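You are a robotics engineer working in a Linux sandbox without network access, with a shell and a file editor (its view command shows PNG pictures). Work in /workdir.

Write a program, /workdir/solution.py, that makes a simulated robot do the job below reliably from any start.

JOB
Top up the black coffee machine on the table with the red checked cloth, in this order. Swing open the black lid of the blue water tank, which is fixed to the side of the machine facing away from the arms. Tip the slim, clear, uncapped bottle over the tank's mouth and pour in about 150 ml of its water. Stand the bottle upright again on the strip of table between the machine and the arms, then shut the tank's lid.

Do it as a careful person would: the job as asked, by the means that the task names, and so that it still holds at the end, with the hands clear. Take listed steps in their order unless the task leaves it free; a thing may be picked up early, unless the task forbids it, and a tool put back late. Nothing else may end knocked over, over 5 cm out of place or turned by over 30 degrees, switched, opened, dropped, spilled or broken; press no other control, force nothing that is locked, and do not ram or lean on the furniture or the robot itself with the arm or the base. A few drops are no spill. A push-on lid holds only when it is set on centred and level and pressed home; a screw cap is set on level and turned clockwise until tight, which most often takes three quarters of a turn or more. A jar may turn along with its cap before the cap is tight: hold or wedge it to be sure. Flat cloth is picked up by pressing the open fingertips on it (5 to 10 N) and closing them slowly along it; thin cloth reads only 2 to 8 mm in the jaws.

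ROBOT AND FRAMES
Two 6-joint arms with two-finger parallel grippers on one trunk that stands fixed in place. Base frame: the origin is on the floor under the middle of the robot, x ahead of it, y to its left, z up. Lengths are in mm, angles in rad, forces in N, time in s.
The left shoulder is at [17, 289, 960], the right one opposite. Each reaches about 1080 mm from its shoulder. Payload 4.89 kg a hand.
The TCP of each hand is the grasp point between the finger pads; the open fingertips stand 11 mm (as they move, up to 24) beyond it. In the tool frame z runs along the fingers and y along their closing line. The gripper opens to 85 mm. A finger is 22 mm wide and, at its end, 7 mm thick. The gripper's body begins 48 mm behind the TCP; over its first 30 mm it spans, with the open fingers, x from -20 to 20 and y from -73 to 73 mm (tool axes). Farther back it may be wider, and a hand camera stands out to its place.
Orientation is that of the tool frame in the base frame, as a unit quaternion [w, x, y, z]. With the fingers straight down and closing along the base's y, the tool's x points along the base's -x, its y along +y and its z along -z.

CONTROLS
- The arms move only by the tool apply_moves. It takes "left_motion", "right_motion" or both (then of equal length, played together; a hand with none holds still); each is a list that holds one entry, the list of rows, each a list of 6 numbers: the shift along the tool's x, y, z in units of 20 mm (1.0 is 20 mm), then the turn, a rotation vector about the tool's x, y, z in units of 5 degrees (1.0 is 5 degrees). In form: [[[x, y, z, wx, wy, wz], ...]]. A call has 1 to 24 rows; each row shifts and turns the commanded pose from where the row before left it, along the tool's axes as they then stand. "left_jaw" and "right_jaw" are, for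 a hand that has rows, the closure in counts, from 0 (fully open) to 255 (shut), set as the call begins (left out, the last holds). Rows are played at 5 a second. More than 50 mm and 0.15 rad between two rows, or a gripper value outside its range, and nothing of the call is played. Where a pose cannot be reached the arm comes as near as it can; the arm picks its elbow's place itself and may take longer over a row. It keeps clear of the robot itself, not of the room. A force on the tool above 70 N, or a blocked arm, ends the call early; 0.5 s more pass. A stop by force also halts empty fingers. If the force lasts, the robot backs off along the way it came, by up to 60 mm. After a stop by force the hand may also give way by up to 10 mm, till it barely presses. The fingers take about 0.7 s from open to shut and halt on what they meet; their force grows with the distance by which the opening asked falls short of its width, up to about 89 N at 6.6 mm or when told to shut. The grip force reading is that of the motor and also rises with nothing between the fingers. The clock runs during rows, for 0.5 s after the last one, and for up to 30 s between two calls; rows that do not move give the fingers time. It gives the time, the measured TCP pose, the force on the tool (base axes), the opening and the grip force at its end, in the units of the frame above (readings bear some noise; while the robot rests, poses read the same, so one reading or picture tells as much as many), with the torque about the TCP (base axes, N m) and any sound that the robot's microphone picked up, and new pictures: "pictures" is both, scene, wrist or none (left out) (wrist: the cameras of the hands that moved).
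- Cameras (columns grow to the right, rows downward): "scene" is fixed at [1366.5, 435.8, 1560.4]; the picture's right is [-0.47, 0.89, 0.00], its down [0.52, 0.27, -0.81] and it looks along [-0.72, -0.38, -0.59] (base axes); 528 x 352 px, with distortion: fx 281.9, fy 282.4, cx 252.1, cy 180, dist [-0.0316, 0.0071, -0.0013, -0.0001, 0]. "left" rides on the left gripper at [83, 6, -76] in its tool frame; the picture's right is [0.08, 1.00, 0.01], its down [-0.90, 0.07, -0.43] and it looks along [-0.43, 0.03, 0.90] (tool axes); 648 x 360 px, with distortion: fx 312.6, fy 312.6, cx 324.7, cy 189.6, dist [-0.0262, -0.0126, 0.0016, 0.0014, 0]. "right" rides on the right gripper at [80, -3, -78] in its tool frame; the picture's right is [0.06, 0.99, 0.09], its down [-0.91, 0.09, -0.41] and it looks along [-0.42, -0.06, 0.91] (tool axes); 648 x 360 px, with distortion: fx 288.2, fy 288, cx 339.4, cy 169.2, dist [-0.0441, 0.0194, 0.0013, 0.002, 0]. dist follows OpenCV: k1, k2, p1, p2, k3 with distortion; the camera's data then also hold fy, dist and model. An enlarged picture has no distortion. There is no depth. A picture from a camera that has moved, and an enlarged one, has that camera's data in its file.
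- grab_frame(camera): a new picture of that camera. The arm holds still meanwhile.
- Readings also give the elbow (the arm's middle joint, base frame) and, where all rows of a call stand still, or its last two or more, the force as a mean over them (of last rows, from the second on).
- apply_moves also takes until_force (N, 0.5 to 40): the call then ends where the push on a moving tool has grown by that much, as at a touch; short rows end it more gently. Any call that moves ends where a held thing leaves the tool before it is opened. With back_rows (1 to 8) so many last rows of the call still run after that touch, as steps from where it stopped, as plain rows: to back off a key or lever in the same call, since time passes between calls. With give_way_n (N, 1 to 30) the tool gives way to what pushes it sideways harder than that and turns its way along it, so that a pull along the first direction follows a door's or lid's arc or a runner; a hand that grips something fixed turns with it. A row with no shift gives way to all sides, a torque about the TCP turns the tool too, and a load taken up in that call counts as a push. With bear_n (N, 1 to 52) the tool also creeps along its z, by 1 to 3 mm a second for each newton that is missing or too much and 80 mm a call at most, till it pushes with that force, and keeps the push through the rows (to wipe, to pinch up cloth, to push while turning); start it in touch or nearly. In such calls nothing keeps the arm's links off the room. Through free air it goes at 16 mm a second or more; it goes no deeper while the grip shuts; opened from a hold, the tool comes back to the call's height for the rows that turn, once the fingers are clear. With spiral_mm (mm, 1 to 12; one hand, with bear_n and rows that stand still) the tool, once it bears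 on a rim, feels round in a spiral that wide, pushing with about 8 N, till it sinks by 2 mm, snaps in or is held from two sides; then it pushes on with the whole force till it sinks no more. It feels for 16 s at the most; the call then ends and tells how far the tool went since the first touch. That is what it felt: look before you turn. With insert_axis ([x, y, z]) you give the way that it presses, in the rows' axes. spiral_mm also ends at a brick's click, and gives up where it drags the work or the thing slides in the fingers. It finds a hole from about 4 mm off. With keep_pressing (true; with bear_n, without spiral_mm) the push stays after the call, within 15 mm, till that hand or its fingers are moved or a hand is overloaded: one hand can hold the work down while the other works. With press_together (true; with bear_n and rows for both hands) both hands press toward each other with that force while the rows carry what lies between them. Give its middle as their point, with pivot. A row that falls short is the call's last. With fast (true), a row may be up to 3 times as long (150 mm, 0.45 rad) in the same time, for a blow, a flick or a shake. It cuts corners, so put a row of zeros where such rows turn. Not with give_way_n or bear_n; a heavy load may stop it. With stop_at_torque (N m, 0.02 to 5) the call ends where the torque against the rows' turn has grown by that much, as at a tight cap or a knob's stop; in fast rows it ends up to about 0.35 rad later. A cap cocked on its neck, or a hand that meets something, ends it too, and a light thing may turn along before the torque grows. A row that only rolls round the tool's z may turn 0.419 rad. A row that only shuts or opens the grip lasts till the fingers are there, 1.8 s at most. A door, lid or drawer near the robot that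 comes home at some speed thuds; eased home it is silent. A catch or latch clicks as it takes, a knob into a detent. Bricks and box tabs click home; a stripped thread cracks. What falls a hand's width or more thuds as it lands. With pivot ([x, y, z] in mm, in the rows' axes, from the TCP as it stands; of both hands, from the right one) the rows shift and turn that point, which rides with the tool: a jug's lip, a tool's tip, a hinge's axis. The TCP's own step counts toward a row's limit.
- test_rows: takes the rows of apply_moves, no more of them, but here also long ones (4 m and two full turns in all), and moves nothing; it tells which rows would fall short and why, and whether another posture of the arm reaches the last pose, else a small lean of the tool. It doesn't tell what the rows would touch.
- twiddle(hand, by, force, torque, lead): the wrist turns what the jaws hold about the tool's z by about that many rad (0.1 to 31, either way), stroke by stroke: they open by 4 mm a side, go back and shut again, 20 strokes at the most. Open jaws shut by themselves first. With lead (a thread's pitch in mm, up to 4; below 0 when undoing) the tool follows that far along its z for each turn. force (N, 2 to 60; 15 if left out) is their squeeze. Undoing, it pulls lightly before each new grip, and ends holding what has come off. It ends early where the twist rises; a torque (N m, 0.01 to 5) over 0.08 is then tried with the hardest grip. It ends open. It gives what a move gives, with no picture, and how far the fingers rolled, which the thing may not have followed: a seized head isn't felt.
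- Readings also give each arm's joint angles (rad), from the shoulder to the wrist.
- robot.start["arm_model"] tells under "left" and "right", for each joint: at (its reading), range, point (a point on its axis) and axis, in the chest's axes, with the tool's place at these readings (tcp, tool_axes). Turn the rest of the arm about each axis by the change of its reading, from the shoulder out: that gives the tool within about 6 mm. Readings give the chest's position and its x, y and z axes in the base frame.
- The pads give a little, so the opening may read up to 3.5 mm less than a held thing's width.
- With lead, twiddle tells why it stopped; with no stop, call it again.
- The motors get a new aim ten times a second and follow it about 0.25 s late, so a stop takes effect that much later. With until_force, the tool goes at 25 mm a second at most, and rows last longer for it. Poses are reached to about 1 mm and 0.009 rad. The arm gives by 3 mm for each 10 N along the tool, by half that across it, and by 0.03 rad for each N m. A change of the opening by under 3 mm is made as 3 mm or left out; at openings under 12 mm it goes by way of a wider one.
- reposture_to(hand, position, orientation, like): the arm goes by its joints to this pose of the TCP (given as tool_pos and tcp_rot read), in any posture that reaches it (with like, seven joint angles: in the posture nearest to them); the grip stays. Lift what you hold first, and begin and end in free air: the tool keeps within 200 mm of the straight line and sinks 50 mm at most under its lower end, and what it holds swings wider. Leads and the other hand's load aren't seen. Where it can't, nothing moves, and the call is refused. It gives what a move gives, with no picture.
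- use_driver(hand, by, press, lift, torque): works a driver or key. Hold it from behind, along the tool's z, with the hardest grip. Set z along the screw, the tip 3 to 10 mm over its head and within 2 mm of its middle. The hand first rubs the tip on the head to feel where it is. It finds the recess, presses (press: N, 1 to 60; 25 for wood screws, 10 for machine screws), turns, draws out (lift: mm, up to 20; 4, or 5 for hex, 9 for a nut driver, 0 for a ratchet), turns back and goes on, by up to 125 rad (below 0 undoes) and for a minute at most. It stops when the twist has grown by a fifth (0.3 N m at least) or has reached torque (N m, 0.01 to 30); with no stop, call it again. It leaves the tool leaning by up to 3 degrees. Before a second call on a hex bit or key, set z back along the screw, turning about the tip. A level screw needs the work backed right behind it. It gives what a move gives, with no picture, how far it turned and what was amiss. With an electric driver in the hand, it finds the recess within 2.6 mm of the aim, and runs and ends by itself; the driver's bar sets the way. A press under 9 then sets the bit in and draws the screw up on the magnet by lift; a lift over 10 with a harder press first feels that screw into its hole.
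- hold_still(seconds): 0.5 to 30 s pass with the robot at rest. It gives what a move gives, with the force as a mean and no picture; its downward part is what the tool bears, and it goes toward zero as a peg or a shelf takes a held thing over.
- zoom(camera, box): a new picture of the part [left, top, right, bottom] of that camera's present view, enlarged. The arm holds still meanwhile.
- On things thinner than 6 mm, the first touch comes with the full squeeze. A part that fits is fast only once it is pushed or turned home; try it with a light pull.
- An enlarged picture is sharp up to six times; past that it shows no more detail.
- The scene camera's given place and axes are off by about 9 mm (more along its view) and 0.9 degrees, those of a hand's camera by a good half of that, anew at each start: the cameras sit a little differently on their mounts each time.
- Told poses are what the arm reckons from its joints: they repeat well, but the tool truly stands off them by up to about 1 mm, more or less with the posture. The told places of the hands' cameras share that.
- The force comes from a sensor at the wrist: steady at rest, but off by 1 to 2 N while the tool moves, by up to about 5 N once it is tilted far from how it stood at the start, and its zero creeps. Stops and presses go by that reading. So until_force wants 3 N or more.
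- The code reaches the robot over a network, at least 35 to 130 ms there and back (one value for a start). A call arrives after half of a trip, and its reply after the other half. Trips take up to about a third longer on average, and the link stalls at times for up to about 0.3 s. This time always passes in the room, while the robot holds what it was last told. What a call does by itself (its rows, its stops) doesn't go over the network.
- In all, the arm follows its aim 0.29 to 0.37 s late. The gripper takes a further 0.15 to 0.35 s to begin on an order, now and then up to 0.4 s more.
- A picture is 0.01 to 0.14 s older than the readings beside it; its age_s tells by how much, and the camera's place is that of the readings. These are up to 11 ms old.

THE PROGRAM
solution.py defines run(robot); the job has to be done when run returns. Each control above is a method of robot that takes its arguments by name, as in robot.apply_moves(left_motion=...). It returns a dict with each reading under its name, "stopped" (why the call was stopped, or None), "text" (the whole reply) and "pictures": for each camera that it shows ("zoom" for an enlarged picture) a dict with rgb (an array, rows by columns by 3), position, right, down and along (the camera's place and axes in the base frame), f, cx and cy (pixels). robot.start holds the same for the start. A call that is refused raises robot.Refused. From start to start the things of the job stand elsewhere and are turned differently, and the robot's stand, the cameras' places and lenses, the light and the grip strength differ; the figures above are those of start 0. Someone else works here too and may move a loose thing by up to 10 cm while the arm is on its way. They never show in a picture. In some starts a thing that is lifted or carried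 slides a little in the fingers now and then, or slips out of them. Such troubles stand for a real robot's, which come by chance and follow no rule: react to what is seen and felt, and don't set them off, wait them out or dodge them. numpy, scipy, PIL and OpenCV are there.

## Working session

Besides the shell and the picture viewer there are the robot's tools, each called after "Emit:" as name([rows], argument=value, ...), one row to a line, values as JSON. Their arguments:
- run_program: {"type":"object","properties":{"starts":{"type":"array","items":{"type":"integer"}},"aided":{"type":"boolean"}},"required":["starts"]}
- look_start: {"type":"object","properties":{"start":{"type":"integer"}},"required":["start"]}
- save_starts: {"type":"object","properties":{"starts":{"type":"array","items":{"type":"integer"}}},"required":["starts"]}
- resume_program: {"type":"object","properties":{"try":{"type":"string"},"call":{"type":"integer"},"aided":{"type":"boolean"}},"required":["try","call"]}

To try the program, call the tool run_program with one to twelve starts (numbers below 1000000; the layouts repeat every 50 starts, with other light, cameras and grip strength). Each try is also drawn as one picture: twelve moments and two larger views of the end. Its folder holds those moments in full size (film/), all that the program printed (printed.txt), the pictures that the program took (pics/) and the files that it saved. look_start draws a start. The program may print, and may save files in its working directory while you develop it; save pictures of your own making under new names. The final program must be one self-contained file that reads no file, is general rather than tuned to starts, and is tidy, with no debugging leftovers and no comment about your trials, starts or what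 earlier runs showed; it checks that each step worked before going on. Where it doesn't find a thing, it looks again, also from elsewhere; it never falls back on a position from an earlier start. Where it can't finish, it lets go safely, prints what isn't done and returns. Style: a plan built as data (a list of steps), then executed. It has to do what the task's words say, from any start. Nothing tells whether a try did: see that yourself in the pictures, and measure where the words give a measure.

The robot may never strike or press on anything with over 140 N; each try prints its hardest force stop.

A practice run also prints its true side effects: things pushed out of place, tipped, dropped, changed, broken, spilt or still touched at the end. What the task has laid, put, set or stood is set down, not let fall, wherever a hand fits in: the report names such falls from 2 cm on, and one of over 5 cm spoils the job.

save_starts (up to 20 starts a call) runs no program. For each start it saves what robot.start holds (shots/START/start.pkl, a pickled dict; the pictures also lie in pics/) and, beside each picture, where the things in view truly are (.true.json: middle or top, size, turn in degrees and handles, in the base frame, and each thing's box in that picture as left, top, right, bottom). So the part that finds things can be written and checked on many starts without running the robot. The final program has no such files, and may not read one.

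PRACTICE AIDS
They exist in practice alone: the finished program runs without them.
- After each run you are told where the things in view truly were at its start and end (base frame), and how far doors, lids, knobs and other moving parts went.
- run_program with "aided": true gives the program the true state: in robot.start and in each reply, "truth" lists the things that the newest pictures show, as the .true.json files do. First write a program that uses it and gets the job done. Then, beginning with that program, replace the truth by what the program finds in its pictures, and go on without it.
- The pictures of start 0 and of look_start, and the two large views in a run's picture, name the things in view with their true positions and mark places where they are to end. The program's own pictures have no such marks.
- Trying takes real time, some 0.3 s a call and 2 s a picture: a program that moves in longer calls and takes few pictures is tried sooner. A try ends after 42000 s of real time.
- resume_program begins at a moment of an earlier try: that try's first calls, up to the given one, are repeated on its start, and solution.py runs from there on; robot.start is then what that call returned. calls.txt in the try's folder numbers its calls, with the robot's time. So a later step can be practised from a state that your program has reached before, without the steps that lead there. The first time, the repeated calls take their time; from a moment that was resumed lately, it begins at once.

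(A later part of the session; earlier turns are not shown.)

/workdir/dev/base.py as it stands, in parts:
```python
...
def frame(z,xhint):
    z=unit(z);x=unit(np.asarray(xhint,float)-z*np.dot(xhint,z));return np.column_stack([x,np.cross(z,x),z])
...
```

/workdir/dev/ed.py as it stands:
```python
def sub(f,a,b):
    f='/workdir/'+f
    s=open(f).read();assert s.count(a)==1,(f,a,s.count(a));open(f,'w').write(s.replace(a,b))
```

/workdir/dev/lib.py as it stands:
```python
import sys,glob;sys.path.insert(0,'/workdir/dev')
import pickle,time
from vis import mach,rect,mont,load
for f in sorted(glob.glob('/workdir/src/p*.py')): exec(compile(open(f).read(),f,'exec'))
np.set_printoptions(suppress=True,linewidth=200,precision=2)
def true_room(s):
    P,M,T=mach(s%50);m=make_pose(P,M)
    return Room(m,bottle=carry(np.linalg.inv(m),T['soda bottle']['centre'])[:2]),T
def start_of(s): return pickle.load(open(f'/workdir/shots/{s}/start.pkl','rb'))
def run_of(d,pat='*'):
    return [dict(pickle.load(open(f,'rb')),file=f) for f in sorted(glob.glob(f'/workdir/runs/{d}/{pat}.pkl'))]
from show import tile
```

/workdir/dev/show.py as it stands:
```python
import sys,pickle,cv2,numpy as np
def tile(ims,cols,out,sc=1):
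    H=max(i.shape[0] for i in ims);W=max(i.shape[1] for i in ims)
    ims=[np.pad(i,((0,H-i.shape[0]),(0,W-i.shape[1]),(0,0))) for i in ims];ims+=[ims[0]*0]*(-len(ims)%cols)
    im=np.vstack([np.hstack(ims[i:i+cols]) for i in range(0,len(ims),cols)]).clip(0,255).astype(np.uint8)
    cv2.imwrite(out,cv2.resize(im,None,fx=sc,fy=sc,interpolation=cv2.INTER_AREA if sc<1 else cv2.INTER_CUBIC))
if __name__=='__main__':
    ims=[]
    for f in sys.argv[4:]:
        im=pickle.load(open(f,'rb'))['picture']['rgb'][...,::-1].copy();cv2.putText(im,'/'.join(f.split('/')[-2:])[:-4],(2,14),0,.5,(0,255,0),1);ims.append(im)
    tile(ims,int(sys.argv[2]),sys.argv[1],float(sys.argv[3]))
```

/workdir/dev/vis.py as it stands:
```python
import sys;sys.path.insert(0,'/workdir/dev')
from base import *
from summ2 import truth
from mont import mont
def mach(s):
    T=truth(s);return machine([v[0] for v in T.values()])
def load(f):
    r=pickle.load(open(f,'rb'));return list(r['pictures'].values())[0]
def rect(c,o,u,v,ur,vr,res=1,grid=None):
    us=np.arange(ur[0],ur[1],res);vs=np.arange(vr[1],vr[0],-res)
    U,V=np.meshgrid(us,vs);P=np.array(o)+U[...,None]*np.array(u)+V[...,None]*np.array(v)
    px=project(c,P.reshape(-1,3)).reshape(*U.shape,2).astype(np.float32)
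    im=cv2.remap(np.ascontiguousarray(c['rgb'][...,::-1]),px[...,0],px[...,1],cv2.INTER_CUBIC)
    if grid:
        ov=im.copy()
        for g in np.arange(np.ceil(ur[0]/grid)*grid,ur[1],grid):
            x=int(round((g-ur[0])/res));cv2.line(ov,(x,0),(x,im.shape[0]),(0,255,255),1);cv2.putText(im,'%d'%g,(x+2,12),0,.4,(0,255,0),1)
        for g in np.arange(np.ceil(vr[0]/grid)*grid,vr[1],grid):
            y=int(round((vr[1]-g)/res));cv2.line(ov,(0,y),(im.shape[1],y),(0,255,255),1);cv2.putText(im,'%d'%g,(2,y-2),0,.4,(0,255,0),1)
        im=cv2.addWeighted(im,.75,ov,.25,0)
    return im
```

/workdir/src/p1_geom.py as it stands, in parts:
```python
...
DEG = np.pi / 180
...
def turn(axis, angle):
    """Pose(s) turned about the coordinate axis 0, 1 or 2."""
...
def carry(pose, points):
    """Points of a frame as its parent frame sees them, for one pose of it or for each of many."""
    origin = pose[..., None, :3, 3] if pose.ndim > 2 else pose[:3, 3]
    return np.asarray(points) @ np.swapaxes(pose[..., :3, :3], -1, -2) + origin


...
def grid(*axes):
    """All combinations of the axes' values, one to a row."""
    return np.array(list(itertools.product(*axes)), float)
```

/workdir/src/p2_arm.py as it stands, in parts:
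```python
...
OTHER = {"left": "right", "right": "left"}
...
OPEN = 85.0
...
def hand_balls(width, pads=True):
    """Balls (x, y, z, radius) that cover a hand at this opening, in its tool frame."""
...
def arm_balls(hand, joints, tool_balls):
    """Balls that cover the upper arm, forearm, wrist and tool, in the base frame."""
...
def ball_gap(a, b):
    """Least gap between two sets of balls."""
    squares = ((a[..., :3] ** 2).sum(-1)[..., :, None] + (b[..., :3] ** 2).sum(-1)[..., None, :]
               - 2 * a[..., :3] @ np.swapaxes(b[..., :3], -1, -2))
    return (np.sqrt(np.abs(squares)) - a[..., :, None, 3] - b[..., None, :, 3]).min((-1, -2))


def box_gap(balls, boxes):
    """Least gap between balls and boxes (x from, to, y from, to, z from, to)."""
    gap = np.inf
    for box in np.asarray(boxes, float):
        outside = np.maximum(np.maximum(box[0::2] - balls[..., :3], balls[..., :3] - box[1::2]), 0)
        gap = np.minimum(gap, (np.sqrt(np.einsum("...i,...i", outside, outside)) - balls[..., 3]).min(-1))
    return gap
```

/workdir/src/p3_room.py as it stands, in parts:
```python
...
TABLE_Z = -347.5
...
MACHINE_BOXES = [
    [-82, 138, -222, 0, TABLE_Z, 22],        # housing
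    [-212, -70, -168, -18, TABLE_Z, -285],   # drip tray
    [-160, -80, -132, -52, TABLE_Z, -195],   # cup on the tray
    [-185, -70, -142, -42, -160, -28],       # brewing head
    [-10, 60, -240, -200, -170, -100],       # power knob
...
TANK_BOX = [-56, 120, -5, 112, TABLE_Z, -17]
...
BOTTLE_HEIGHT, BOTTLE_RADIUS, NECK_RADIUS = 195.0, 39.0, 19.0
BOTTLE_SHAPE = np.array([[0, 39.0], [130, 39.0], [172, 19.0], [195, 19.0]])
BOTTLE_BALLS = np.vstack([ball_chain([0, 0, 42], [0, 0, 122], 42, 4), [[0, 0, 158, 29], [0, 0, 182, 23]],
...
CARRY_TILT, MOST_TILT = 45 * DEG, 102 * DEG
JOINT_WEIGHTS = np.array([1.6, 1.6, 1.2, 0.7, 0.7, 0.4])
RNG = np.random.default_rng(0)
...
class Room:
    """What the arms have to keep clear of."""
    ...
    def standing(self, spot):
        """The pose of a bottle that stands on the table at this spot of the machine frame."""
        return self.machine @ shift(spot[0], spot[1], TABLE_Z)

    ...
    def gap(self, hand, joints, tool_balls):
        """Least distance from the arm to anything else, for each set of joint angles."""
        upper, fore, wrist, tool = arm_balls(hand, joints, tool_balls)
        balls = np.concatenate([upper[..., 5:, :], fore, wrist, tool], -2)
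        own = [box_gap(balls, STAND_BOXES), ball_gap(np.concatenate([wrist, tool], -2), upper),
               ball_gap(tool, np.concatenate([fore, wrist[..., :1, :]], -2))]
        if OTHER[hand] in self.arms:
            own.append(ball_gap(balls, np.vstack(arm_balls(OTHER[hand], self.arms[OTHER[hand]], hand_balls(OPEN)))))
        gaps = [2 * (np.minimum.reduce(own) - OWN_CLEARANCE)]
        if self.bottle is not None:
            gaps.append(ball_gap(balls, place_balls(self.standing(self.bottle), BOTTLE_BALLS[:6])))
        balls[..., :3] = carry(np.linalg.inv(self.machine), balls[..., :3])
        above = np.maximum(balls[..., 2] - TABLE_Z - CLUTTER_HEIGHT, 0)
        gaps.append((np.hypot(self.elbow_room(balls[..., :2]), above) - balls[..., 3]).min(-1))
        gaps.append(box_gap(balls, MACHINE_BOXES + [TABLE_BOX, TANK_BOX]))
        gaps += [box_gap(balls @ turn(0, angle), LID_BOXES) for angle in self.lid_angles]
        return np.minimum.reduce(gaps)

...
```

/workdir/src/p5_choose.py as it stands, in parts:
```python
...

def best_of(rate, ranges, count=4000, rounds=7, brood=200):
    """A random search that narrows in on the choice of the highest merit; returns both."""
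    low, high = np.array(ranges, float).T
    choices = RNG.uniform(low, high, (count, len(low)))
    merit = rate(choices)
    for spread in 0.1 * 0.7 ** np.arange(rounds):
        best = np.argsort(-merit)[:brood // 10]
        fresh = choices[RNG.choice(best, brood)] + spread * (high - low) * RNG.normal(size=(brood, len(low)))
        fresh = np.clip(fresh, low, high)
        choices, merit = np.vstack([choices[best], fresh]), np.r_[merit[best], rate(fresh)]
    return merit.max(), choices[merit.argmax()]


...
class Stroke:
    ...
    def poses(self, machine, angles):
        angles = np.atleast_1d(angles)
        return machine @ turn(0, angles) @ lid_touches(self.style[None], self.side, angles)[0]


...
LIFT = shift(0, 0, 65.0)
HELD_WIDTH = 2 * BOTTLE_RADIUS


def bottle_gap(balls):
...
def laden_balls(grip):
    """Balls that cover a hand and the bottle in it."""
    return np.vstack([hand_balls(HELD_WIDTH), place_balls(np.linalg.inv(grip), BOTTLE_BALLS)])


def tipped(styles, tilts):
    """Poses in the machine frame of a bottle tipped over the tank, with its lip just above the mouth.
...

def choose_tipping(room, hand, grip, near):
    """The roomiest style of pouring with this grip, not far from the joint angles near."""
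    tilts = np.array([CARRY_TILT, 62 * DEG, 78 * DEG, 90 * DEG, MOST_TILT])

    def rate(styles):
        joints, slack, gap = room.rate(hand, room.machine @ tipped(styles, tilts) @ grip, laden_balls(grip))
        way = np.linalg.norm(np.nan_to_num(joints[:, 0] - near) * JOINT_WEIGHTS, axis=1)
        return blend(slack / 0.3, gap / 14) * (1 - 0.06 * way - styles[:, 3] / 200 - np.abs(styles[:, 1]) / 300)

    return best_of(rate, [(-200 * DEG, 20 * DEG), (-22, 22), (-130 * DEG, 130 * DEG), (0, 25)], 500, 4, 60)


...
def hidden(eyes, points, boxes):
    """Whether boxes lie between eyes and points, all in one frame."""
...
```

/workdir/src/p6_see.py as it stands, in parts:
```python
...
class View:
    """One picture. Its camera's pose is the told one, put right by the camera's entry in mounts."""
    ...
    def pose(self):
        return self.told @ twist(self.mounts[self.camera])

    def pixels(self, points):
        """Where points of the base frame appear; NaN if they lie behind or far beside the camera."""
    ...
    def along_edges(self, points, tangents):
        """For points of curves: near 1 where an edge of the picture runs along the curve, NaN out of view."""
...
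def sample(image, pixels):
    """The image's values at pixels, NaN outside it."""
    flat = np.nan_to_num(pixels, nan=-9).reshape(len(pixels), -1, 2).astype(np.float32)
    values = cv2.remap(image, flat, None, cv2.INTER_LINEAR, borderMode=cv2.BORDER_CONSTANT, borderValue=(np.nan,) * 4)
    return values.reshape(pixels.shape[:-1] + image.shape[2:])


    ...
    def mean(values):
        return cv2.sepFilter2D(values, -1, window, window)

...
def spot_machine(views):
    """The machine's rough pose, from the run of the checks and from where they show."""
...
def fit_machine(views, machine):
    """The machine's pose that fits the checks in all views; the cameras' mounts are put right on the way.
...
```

View /workdir/pics/a.png

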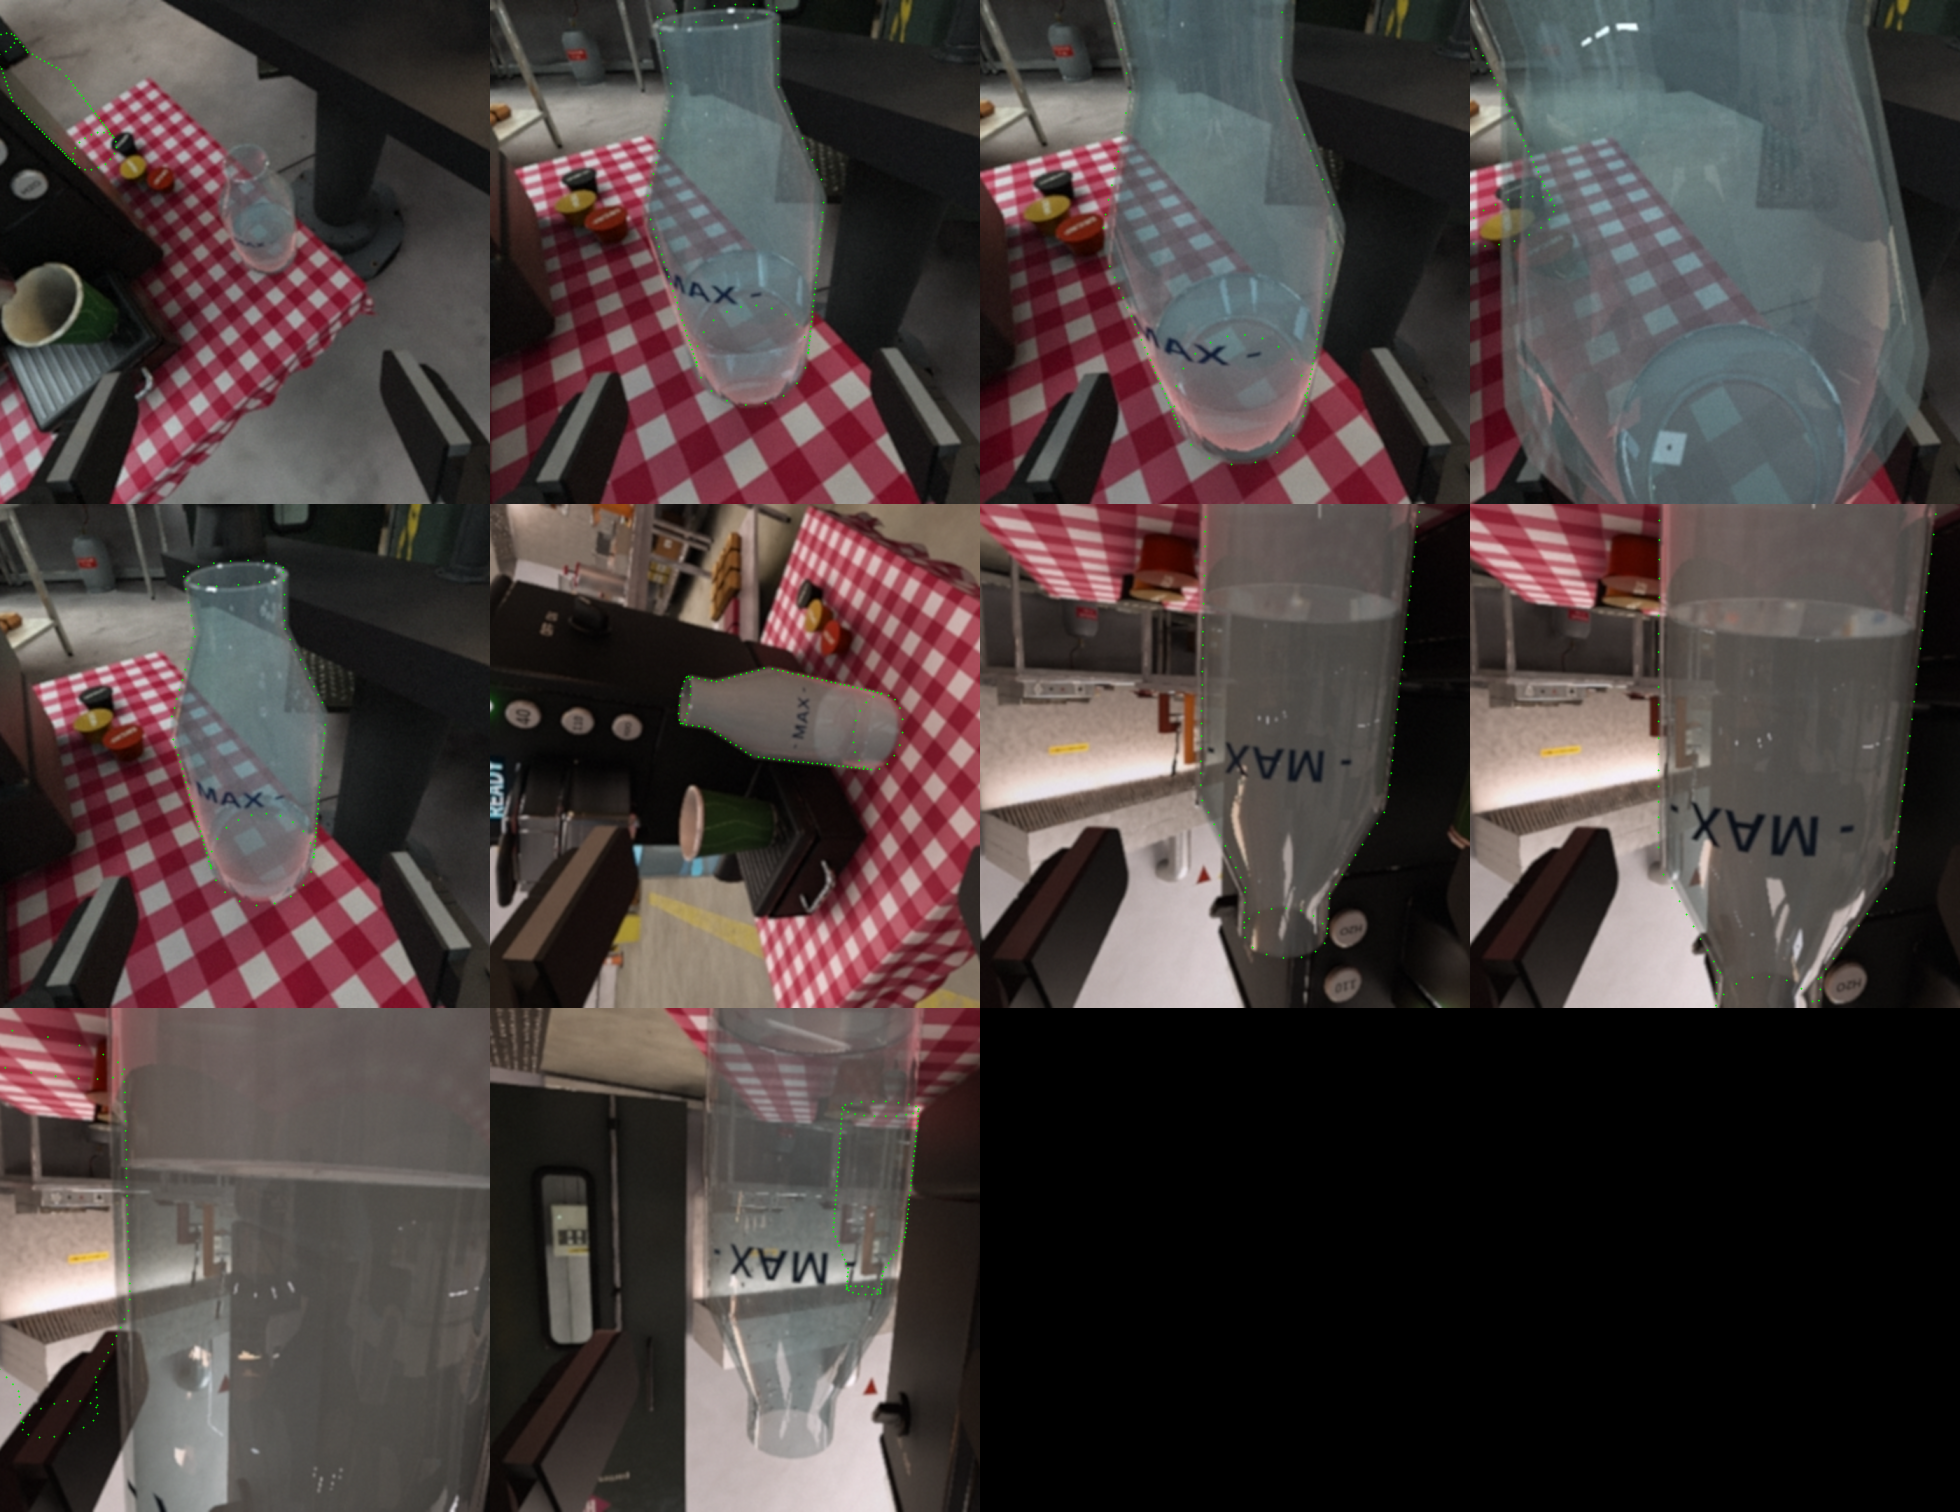

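```bash
cd /workdir/dev && cat >> lib.py <<'E'
def calibrated(d):
    import os
    R=run_of(d);mounts={c:np.zeros(6) for c in ('scene','left','right')}
    f=f'/workdir/runs/{d}/cal.pk'
    if os.path.exists(f):m,mo=pickle.load(open(f,'rb'));mounts.update(mo)
    else:
        views=[View(r['camera'],r['picture'],mounts) for r in R if r['tag'] in('start','survey')]
        m=spot_machine(views[:3]);m,w=fit_machine(views[:3],m);m,w=fit_machine(views,m);pickle.dump((m,mounts),open(f,'wb'))
    return R,m,mounts
E
cat > t_prof.py <<'E'
from lib import *
ims=[]
for d in ['015_start7','015_start9']:
    R,m,mounts=calibrated(d);room=Room(m)
    for r in R:
        if r['tag'] not in('near','far') and '006' not in r['file']:continue
        v=View(r['camera'],r['picture'],mounts);b=carry(np.linalg.inv(m),r['truth']['soda bottle']['centre'])[:2]
        P=room.standing(b);e=(np.linalg.inv(P)@v.pose)[:3,3]
        H,Rr=np.meshgrid(np.arange(205,-10,-.25),np.arange(-48,48,.25),indexing='ij')
        a=np.arctan2(e[1],e[0])+np.arccos(Rr/np.hypot(*e[:2]))
        im=np.nan_to_num(sample(v.rgb,v.pixels(carry(P,np.stack([Rr*np.cos(a),Rr*np.sin(a),H],-1)))))[...,::-1]*1.5
        for x in(-40,-35,-20,20,35,40):im[::8,int((x+48)*4)]=(0,255,0)
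        for z in range(0,201,20):im[int((205-z)*4),::8]=(0,255,255)
        ims.append(im)
tile(ims,5,'/workdir/pics/a.png',1)
E
python3 t_prof.py
```

```text
(no output)
```

View /workdir/pics/a.png

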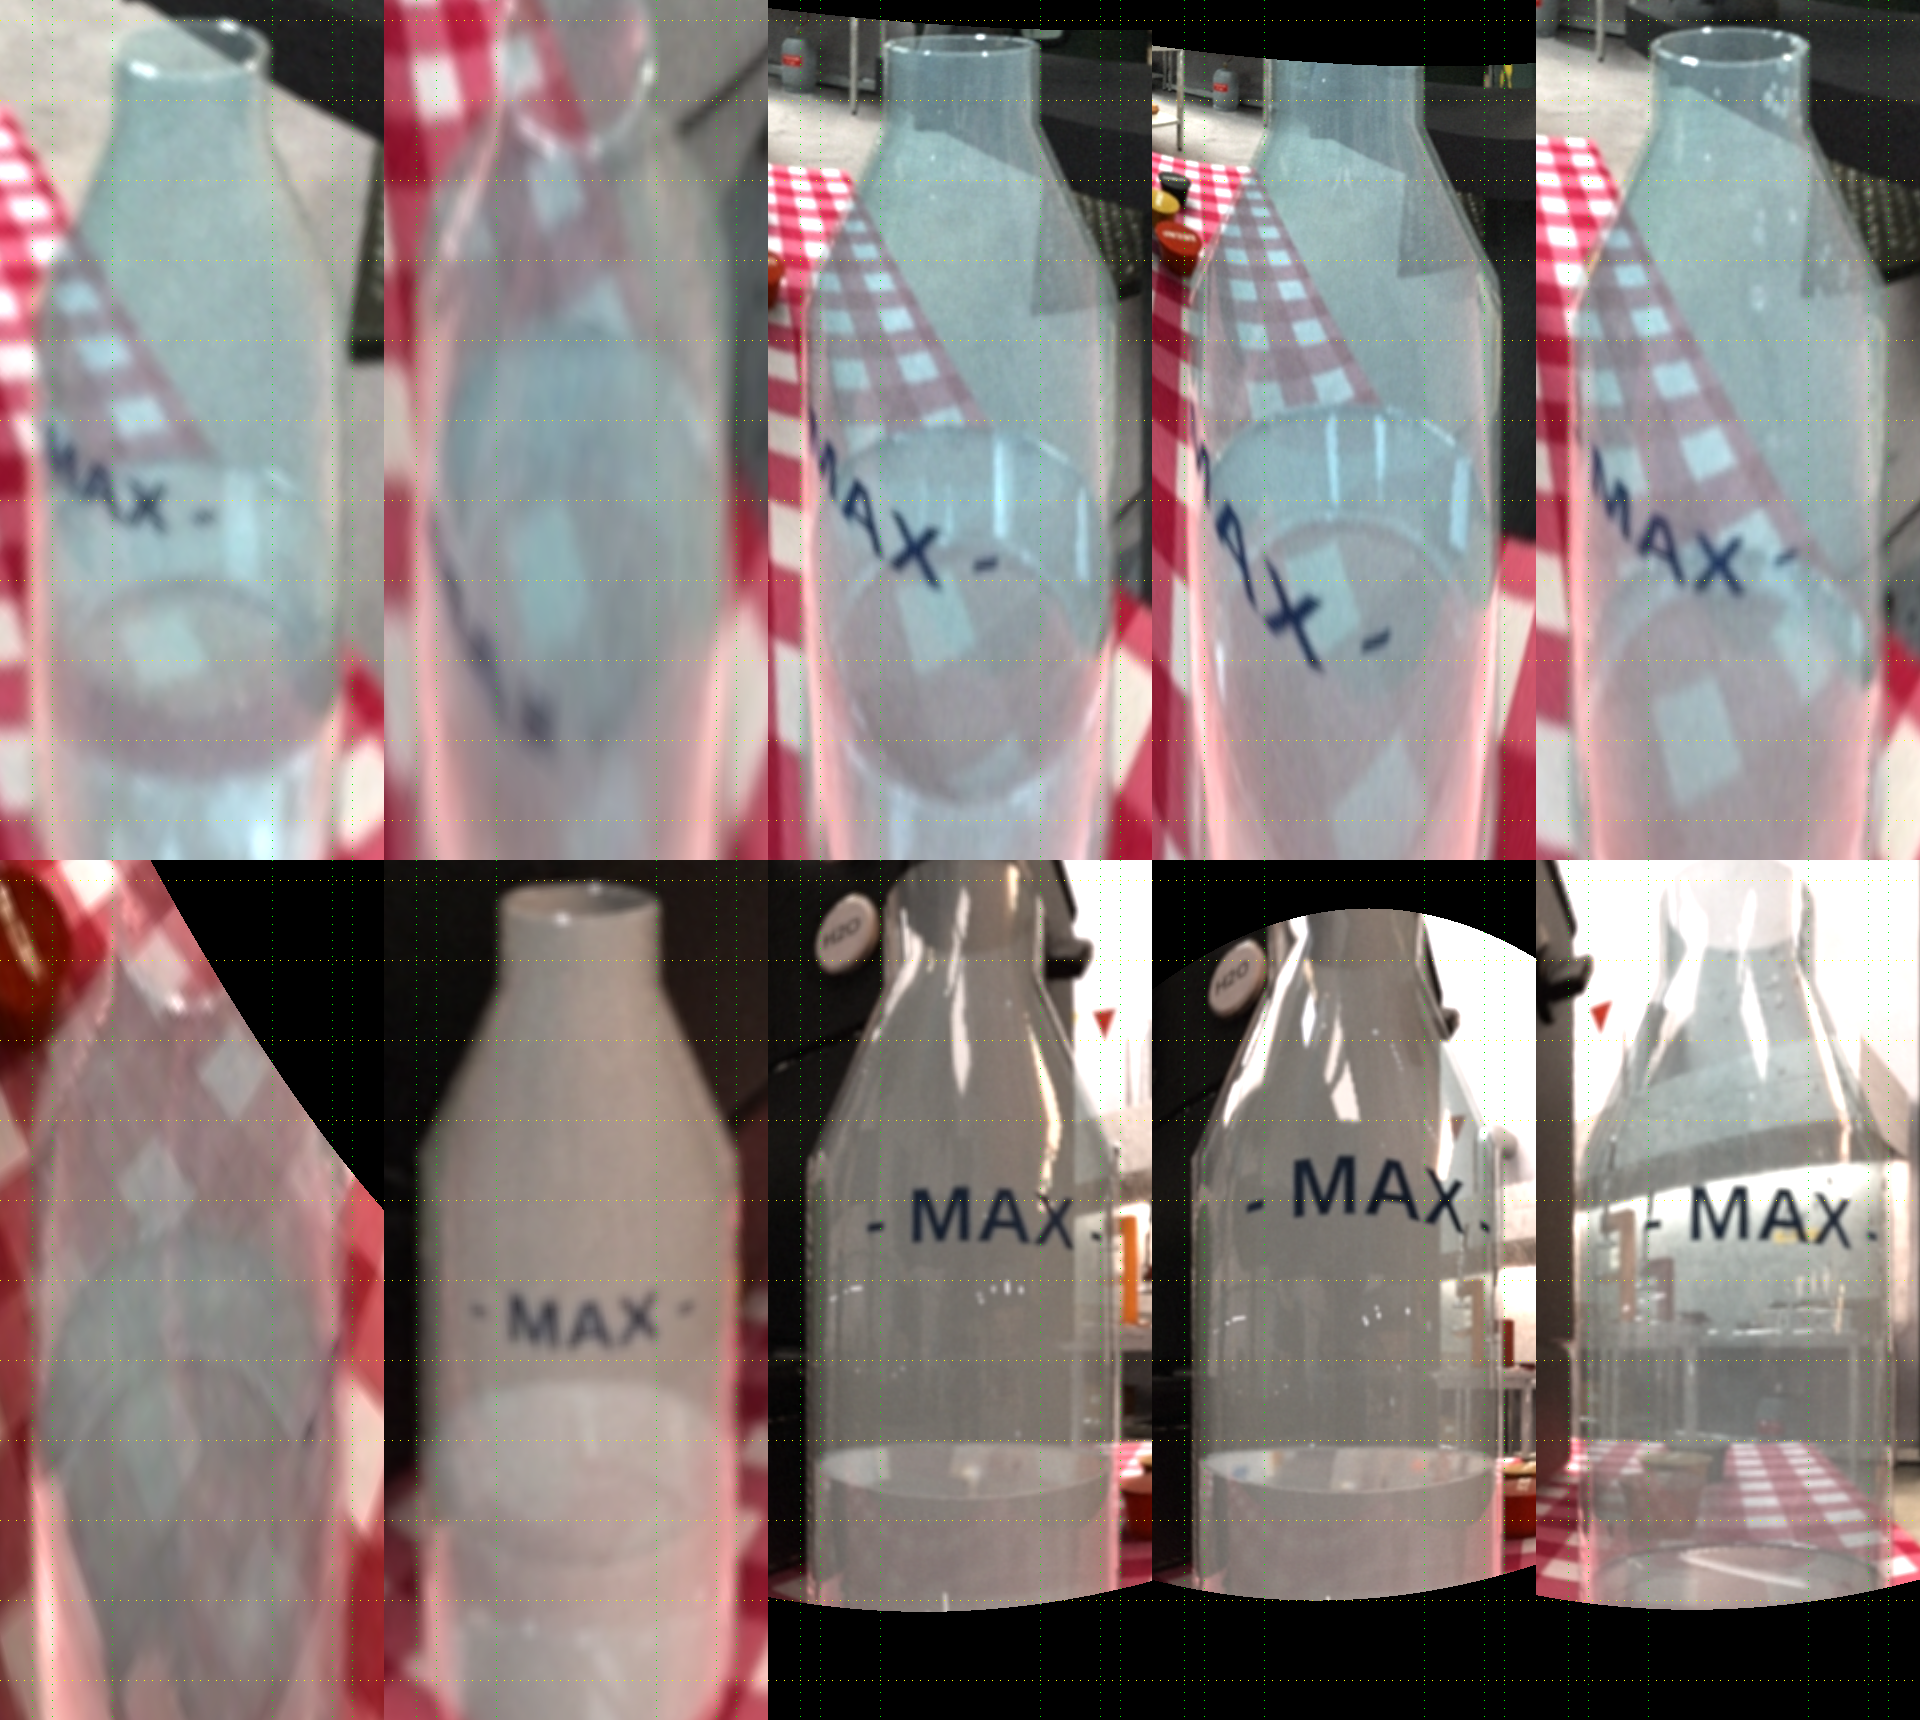

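```bash
cd /workdir/dev && python3 - <<'E'
from ed import sub
sub('src/p3_room.py','BOTTLE_SHAPE = np.array([[0, 39.0], [130, 39.0], [172, 19.0], [195, 19.0]])','BOTTLE_SHAPE = np.array([[0, 38.7], [130, 38.7], [173, 19.5], [195, 19.5]])')
E
cat > ../src/p7_bottle.py <<'E'


# ---------------------------------------------------------------- finding the bottle and its water

def ring(height, radius, count):
    """Points, tangents and outward directions of a circle round the bottle's axis."""
    turns = turn(2, np.arange(count) * 2 * np.pi / count)
    return turns[:, :3, 0] * radius + height * Z, turns[:, :3, 1], turns[:, :3, 0]


def outline(eyes):
    """Points, tangents and outward directions of the bottle's outline from each eye, in the bottle frame."""
    heights = np.arange(3, BOTTLE_HEIGHT, 5.0)
    radii = np.interp(heights, *BOTTLE_SHAPE.T)
    slopes = np.interp(heights + 0.5, *BOTTLE_SHAPE.T) - np.interp(heights - 0.5, *BOTTLE_SHAPE.T)
    x, y, z = eyes.T[..., None]
    with np.errstate(invalid="ignore"):
        aside = np.arccos((radii - slopes * (heights - z)) / np.hypot(x, y))
    outward = turn(2, np.arctan2(y, x) + np.hstack([aside, -aside]))[..., :3, 0]
    heights, radii, slopes = (np.tile(values, 2)[:, None] for values in (heights, radii, slopes))
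    parts = [(outward * radii + heights * Z, outward * slopes + Z, outward),
             ring(BOTTLE_HEIGHT - 1, NECK_RADIUS, 16), ring(0, BOTTLE_SHAPE[0, 1], 20)]
    return [np.concatenate([np.broadcast_to(p, (len(eyes),) + p.shape[-2:]) for p in part], 1) for part in zip(*parts)]


def outline_parts(view, poses, machine, off=2.0):
    points, tangents, outward = outline((np.linalg.inv(poses) @ view.pose)[:, :3, 3])
    inside, outside = (view.pixels(carry(poses, points + side * outward)) for side in (-off, off))
    within, without = sample(view.rgb[..., 1], inside), sample(view.rgb[..., 1], outside)
    haze = np.clip(4 * (within - without) / (within + without + 10), -1, 1)
    points, tangents = carry(poses, points), tangents @ np.swapaxes(poses[:, :3, :3], 1, 2)
    back = np.linalg.inv(machine)
    unseen = hidden(carry(back, view.pose[:3, 3]), carry(back, points), MACHINE_BOXES[:1] + [TANK_BOX])
    return np.where(unseen, np.nan, [view.along_edges(points, tangents), haze, sample(view.redness, inside), within])
E
cat > t_bot.py <<'E'
from lib import *
import os
D=[]
def one(name,v,m,c):
    room=Room(m);b=carry(np.linalg.inv(m),c)[:2]
    spots=grid(np.arange(-250,250,3),np.arange(-380,120,3));spots=spots[box_gap(np.c_[spots,np.full(len(spots),TABLE_Z),np.zeros(len(spots))][:,None],MACHINE_BOXES+[TANK_BOX])>25]
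    def rate(sp):
        e,h,r,g=outline_parts(v,room.standing(sp.T),m)
        return np.nan_to_num(e-.1+.7*h-np.clip((r-.22)/.12,0,1)-np.clip((50-g)/25,0,1)).mean(1)
    sc=np.concatenate([rate(p) for p in np.array_split(spots,8)]);k=sc.argmax()
    me,p=best_of(rate,np.c_[spots[k]-5,spots[k]+5],200,3,50)
    e,h,r,g=outline_parts(v,room.standing(b)[None],m)
    print(name,p-b,round(me,2),sc[np.linalg.norm(spots-p,axis=1)>25].max().round(2),'|',np.array([np.isfinite(e).mean(),np.nanmean(e),np.nanmean(h),np.nanpercentile(r,90),np.nanpercentile(g,10),np.percentile(v.redness,99.5)]),flush=True)
for d in ['015_start7','015_start9']:
    R,m,mounts=calibrated(d)
    for r in R:
        if r['tag'] in('start','survey','far','near','at'):one(r['file'][-22:],View(r['camera'],r['picture'],mounts),m,r['truth']['soda bottle']['centre'])
E
time python3 t_bot.py 2>/dev/null
```

```text
t7/000_start_scene.pkl [5.03 3.13] 0.3 0.11 | [ 1.    0.21  0.17  0.2  70.31  0.5 ]
t7/001_start_right.pkl [-10.43   5.73] 0.32 0.21 | [ 1.    0.3   0.17  0.22 97.14  0.55]
rt7/002_start_left.pkl [ 1.81 -0.42] 0.71 0.14 | [  0.86   0.49   0.51   0.15 116.77   0.47]
t7/003_survey_left.pkl [0.93 0.07] 0.54 0.14 | [ 0.84  0.44  0.41  0.14 89.9   0.52]
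t7/004_survey_left.pkl [2.45 3.88] 0.45 0.17 | [  0.86   0.3    0.32   0.15 100.28   0.52]
t7/005_survey_left.pkl [ 2.79 -1.15] 0.61 0.24 | [ 1.    0.34  0.47  0.14 79.58  0.53]
t7/006_survey_left.pkl [3.47 0.24] 0.43 0.25 | [ 1.    0.34  0.13  0.11 87.21  0.61]
7/007_survey_right.pkl [-5.16  1.74] 0.24 0.17 | [  1.     0.32  -0.07   0.18 114.42   0.58]
7/008_survey_right.pkl [-2.24  2.54] 0.28 0.18 | [  1.     0.4   -0.04   0.16 118.1    0.61]
7/009_survey_right.pkl [-6.6  -3.94] 0.31 0.14 | [ 1.    0.24  0.09  0.22 86.7   0.55]
7/010_survey_right.pkl [1.77 2.63] 0.4 0.3 | [  0.84   0.3    0.13   0.15 118.88   0.57]
tart7/013_far_left.pkl [1.66 0.39] 0.47 0.3 | [ 1.    0.26  0.35  0.12 85.82  0.56]
art7/014_near_left.pkl [ 4.36 -1.24] 0.71 0.21 | [ 1.    0.46  0.44  0.11 84.73  0.6 ]
art7/015_near_left.pkl [2.56 0.12] 0.67 0.2 | [ 0.84  0.49  0.54  0.13 79.23  0.58]
start7/016_at_left.pkl [ 4.23 -4.24] 0.26 0.11 | [ 0.31  0.37  0.42  0.11 68.54  0.51]
art7/034_near_left.pkl [ 2.1  -1.02] 0.78 0.25 | [ 1.    0.51  0.5   0.13 90.79  0.59]
t9/000_start_scene.pkl [-46.36  25.53] 0.28 0.24 | [ 1.    0.23  0.19  0.23 75.28  0.45]
t9/001_start_right.pkl [ 3.44 -1.53] 0.29 0.14 | [ 1.    0.25  0.21  0.23 71.96  0.49]
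rt9/002_start_left.pkl [18.3   2.45] 0.13 0.13 | [ 1.    0.14  0.17  0.19 48.08  0.52]
t9/003_survey_left.pkl [   2.34 -135.1 ] 0.17 0.14 | [ 0.77  0.13  0.02  0.18 39.1   0.54]
t9/004_survey_left.pkl [11.57 22.23] 0.34 0.3 | [ 1.    0.12  0.08  0.21 76.21  0.5 ]
t9/005_survey_left.pkl [ 5.82 -2.82] 0.49 0.23 | [ 1.    0.39  0.29  0.19 80.82  0.56]
t9/006_survey_left.pkl [ 2.5  -1.14] 0.54 0.15 | [ 0.81  0.43  0.51  0.23 66.35  0.53]
9/007_survey_right.pkl [4.07 1.52] 0.96 0.17 | [ 1.    0.55  0.67  0.2  68.03  0.51]
9/008_survey_right.pkl [2.18 1.93] 1.07 0.11 | [ 1.    0.62  0.74  0.18 63.15  0.51]
9/009_survey_right.pkl [3.74 5.73] 1.15 0.65 | [ 1.    0.66  0.76  0.18 54.69  0.54]
9/010_survey_right.pkl [4.5  1.43] 0.97 0.28 | [ 1.    0.53  0.64  0.18 51.36  0.51]
art9/013_far_right.pkl [6.5  2.58] 1.12 0.57 | [ 1.    0.62  0.73  0.16 51.76  0.56]
rt9/014_near_right.pkl [1.57 0.23] 0.67 0.28 | [ 0.75  0.58  0.53  0.07 44.69  0.49]
rt9/015_near_right.pkl [1.26 0.48] 0.54 0.3 | [ 0.65  0.56  0.41  0.07 46.74  0.5 ]
tart9/016_at_right.pkl [ 240.39 -115.12] 0.34 0.33 | [ 0.31  0.3   0.54  0.07 41.49  0.46]
rt9/034_near_right.pkl [236.77  53.23] 0.39 0.3 | [ 0.75  0.4   0.12  0.11 77.13  0.41]
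real	0m43.571s
user	0m40.724s
sys	0m2.554s
```

```bash
cd /workdir && grep -rn "zoom" dev/*.py | head; ls runs/*/pics | grep zoom | head -5; f=$(ls runs/*/pics/*zoom*.json | head -1); echo $f; cat $f; python3 -c "
import glob,cv2
for f in glob.glob('runs/*/pics/*zoom*.png')[:8]:print(f,cv2.imread(f).shape)"; cat dev/t_pour.py dev/t_relay.py; grep -h zoom runs/*/calls.txt | head
```

```text
dev/aid.py:21:def zoomat(h,cam,c,pt,mm):
dev/aid.py:23:    r=h.robot.zoom(camera=cam,box=[int(v) for v in(max(0,u[0]-half),max(0,u[1]-half),min(W,u[0]+half),min(H,u[1]+half))]);keep('zoom'+cam,r,h)
dev/base.py:80:    def zoom(s,cam,box):
dev/base.py:81:        r=s.r.zoom(camera=cam,box=[int(b) for b in box]);r['state']={k:v for k,v in s.last.items() if k!='pictures'};s.keep('zoom'+cam,r);return r['pictures']['zoom']
dev/e1.py:8:        return b.zoom(cam,[max(0,u[0]-half),max(0,u[1]-half),min(w,u[0]+half),min(h,u[1]+half)])
dev/e2.py:5:        return b.zoom(cam,[max(0,u[0]-half),max(0,u[1]-half),min(w,u[0]+half),min(h,u[1]+half)])
dev/e3.py:14:        if a in(2,5,40,78,82):zoomat(h,'scene',sc,h.pose(hand)[:3,3],130);grab(h,hand)
dev/e3.py:22:    look(h,room,hand,[0,200,330],[32,53,-17]);c=grab(h,hand);zoomat(h,hand,c,carry(M,MOUTH),120)
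dev/e3.py:23:    look(h,room,hand,[-150,330,160],[32,53,-17]);c=grab(h,hand);zoomat(h,hand,c,carry(M,MOUTH),120)
dev/e8.py:14:        if t in(80,86):zoomat(h,'scene',c,carry(M,[32,55,0]),150)
001_zoom.json
001_zoom.png
002_zoom.json
002_zoom.png
005_zoom.json
runs/004_start0/pics/001_zoom.json
{"position": [1366.5, 435.8, 1560.4], "right": [-0.4651, 0.8852, 0.0], "down": [0.5194, 0.2729, -0.8098], "along": [-0.7168, -0.3767, -0.5867], "f": 1107.5, "cx": 122.3, "cy": 232.0, "age_s": 0.038}runs/005_start8/pics/001_zoom.png (354, 528, 3)
runs/005_start8/pics/002_zoom.png (354, 528, 3)
runs/007_start2/pics/024_zoom.png (359, 648, 3)
runs/007_start2/pics/028_zoom.png (359, 648, 3)
runs/004_start0/pics/021_zoom.png (359, 648, 3)
runs/004_start0/pics/005_zoom.png (359, 648, 3)
runs/004_start0/pics/009_zoom.png (359, 648, 3)
runs/004_start0/pics/001_zoom.png (354, 528, 3)
from lib import *
def true_clutter(s,room):
    from summ2 import truth
    T=truth(s%50);pts=floor_plan(MAP_MIDDLE,MAP_REACH,MAP_STEP)
    bad=np.zeros(pts.shape[:2],bool);n=0
    for k in T:
        if 'capsule' in k and 'flap' not in k and 'drawer' not in k:
            for t in T[k]:
                p=carry(np.linalg.inv(room.machine),t['centre'])
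                if p[2]<-300:bad|=np.linalg.norm(pts[...,:2]-p[:2],axis=-1)<24;n+=1
    if n<3:bad|=(pts[...,0]>-50)&(pts[...,0]<170)&(pts[...,1]>-330)&(pts[...,1]<-200)
    return ndimage.distance_transform_edt(~bad)*MAP_STEP
if __name__=='__main__':
  G=side_grips();name=lambda g:'%d/%d%s'%(g[2,3],round(np.arcsin(-g[2,2])/DEG),'u' if g[2,0]>0 else 'd')
  print([name(g) for g in G])
  for s in map(int,sys.argv[1:]):
    room,T=true_room(s);room.lid_angles=(80*DEG,);room.clutter=true_clutter(s,room);b=room.bottle;room.bottle=None;t=time.time()
    for hand in SIDES:
      o=[]
      for g in G:
        m1,st,q=choose_stance(room,hand,g,b)
        if m1<=0:continue
        m2,sty=choose_tipping(room,hand,g,q)
        if m2<=0:continue
        m3,sp=choose_spot(room,hand,g,(-190,180,-322,-312),q)
        o.append((min(m1,m2,m3),'%s %.2f %.2f %.2f %s %s'%(name(g),m1,m2,m3,(sty/[DEG,1,DEG,1]).round(),(sp/[1,1,DEG]).round())))
      o.sort(reverse=True)
      if o:print(s,'yaw %4.0f'%(np.arctan2(room.machine[1,0],room.machine[0,0])/DEG),hand[0],len(o),' | '.join([x[1] for x in o if 'u ' in x[1]][:1]+[x[1] for x in o if 'd ' in x[1]][:1]),'%.0fs'%(time.time()-t),flush=True)
from t_pour import *
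name=lambda g:'%d/%d%s'%(g[2,3],round(np.arcsin(-g[2,2])/DEG),'u' if g[2,0]>0 else 'd')
for s in map(int,sys.argv[1:]):
    room,T=true_room(s);room.lid_angles=(80*DEG,);room.clutter=true_clutter(s,room);t=time.time()
    legs=choose_legs(room,True);D=list(DEBUG);print(s,'%.1f'%D[0],'%.0fs'%(time.time()-t),end=' ')
    at=room.bottle
    for l,d in zip(legs,D[1:]):
        r=replace(room,bottle=None,arms={OTHER[l.hand]:PARKED})
        _,sp,q=choose_stances(r,l.hand,l.grip,np.array([at,l.spot]),3*DEG);Q=list(q)
        if l.tipping is not None:Q.insert(1,solve_arm(l.hand,r.machine@tipped(l.tipping,CARRY_TILT)[0]@l.grip))
        o=[]
        for a,b in zip(Q,Q[1:]):
            t=time.time()
            try:w=r.route(l.hand,a,b,laden_balls(l.grip),l.grip)
            except Failed:w=None
            o.append('NONE' if w is None else '%d/%.1f/%.0fs'%(len(w),np.linalg.norm(np.diff(w,axis=0)*JOINT_WEIGHTS,axis=1).sum(),time.time()-t))
        print('|',l.hand[0],name(l.grip),l.spot,d,o,end=' ');at=l.spot
    print(flush=True)
1 0.1 s zoom
2 0.1 s zoom
5 1.9 s zoom
9 4.5 s zoom
13 8.3 s zoom
17 11.7 s zoom
21 13.7 s zoom
1 0.1 s zoom
2 0.2 s zoom
19 35.2 s zoom
```

```bash
cd /workdir/dev && python3 - <<'E'
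from ed import sub
sub('src/p5_choose.py','''def best_of(rate, ranges, count=4000, rounds=7, brood=200):
    """A random search that narrows in on the choice of the highest merit; returns both."""
    low, high = np.array(ranges, float).T
    choices = RNG.uniform(low, high, (count, len(low)))
    merit = rate(choices)
    for spread in 0.1 * 0.7 ** np.arange(rounds):''','''def best_of(rate, ranges, count=4000, rounds=7, brood=200, hints=(), first_spread=0.1):
    """A random search that narrows in on the choice of the highest merit; returns both."""
    low, high = np.array(ranges, float).T
    choices = np.vstack([RNG.uniform(low, high, (count, len(low))), *hints])
    merit = np.concatenate([rate(part) for part in np.array_split(choices, count // 2000 + 1)])
    for spread in first_spread * 0.7 ** np.arange(rounds):''')
sub('src/p5_choose.py','''def choose_tipping(room, hand, grip, near):
    """The roomiest style of pouring with this grip, not far from the joint angles near."""
    tilts = np.array([CARRY_TILT, 62 * DEG, 78 * DEG, 90 * DEG, MOST_TILT])

    def rate(styles):
        joints, slack, gap = room.rate(hand, room.machine @ tipped(styles, tilts) @ grip, laden_balls(grip))''','''def choose_tipping(room, hand, grip, near, hints=()):
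    """The roomiest style of pouring with this grip, not far from the joint angles near."""
    def rate(styles):
        joints, slack, gap = room.rate(hand, room.machine @ tipped(styles, TILTS) @ grip, laden_balls(grip))''')
sub('src/p5_choose.py','(0, 25)], 500, 4, 60)','(0, 25)], 500, 4, 60, hints)')
sub('src/p5_choose.py','HELD_WIDTH = 2 * BOTTLE_RADIUS\n','HELD_WIDTH = 2 * BOTTLE_RADIUS\nTILTS = np.array([CARRY_TILT, 62 * DEG, 78 * DEG, 90 * DEG, MOST_TILT])\n')
sub('src/p3_room.py','''        if OTHER[hand] in self.arms:
            own.append(ball_gap(balls, np.vstack(arm_balls(OTHER[hand], self.arms[OTHER[hand]], hand_balls(OPEN)))))
''','''        if OTHER[hand] in self.arms:
            own.append(ball_gap(balls, self.arms[OTHER[hand]]))
''')
sub('src/p5_choose.py','''        way = np.linalg.norm(np.nan_to_num(joints[:, 0] - near) * JOINT_WEIGHTS, axis=1)
        steps =''','''        ray = carry(room.machine, np.linspace(poses[:, :3, 3], sights.mean(0), 16, axis=1)[:, :-3])
        past_arm = ball_gap(np.pad(ray, ((0, 0), (0, 0), (0, 1))), room.arms[OTHER[hand]])
        way = np.linalg.norm(np.nan_to_num(joints[:, 0] - near) * JOINT_WEIGHTS, axis=1)
        steps =''')
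E
sed -n '/^def choose_view/,$p' ../src/p5_choose.py
```

```text
def choose_view(room, hand, eye, sights, distances, near, before=()):
    """Joint angles, not far from near, at which a hand's camera has sights (machine frame) in clear view.

    eye is the camera's pose in the tool frame; the view is to differ from the camera poses before.
    """
    def cameras(choices):
        bearing, slant, distance, roll = choices.T
        return (shift(*sights.mean(0)) @ turn(2, bearing) @ turn(1, np.pi - slant) @ turn(2, roll + bearing)
                @ shift(0, 0, -distance) @ turn(0, -6 * DEG))

    def rate(choices):
        poses = cameras(choices)
        joints, slack, gap = room.rate(hand, (room.machine @ poses @ np.linalg.inv(eye))[:, None], hand_balls(OPEN))
        clear = 1 - hidden(poses[:, None, :3, 3], sights, MACHINE_BOXES + [TANK_BOX]).mean(1)
        ray = carry(room.machine, np.linspace(poses[:, :3, 3], sights.mean(0), 16, axis=1)[:, :-3])
        past_arm = ball_gap(np.pad(ray, ((0, 0), (0, 0), (0, 1))), room.arms[OTHER[hand]])
        way = np.linalg.norm(np.nan_to_num(joints[:, 0] - near) * JOINT_WEIGHTS, axis=1)
        steps = [step_between(pose, room.machine @ poses) for pose in before]
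        novelty = [np.hypot(step[:, 3], step[:, 4]) / (28 * DEG) for step in steps]
        novelty += [np.abs(step[:, 5]) / (50 * DEG) for step in steps]
        return blend(slack / 0.25, gap / 60, clear / 0.8, *novelty) * (1 - 0.1 * way)

    merit, choice = best_of(rate, [(-np.pi, np.pi), (5 * DEG, 65 * DEG), distances, (-np.pi, np.pi)], 1500, 3, 100)
    if merit <= 0:
        raise Failed(f"the {hand} hand has no place to look from")
    return solve_arm(hand, room.machine @ cameras(choice) @ np.linalg.inv(eye))
```

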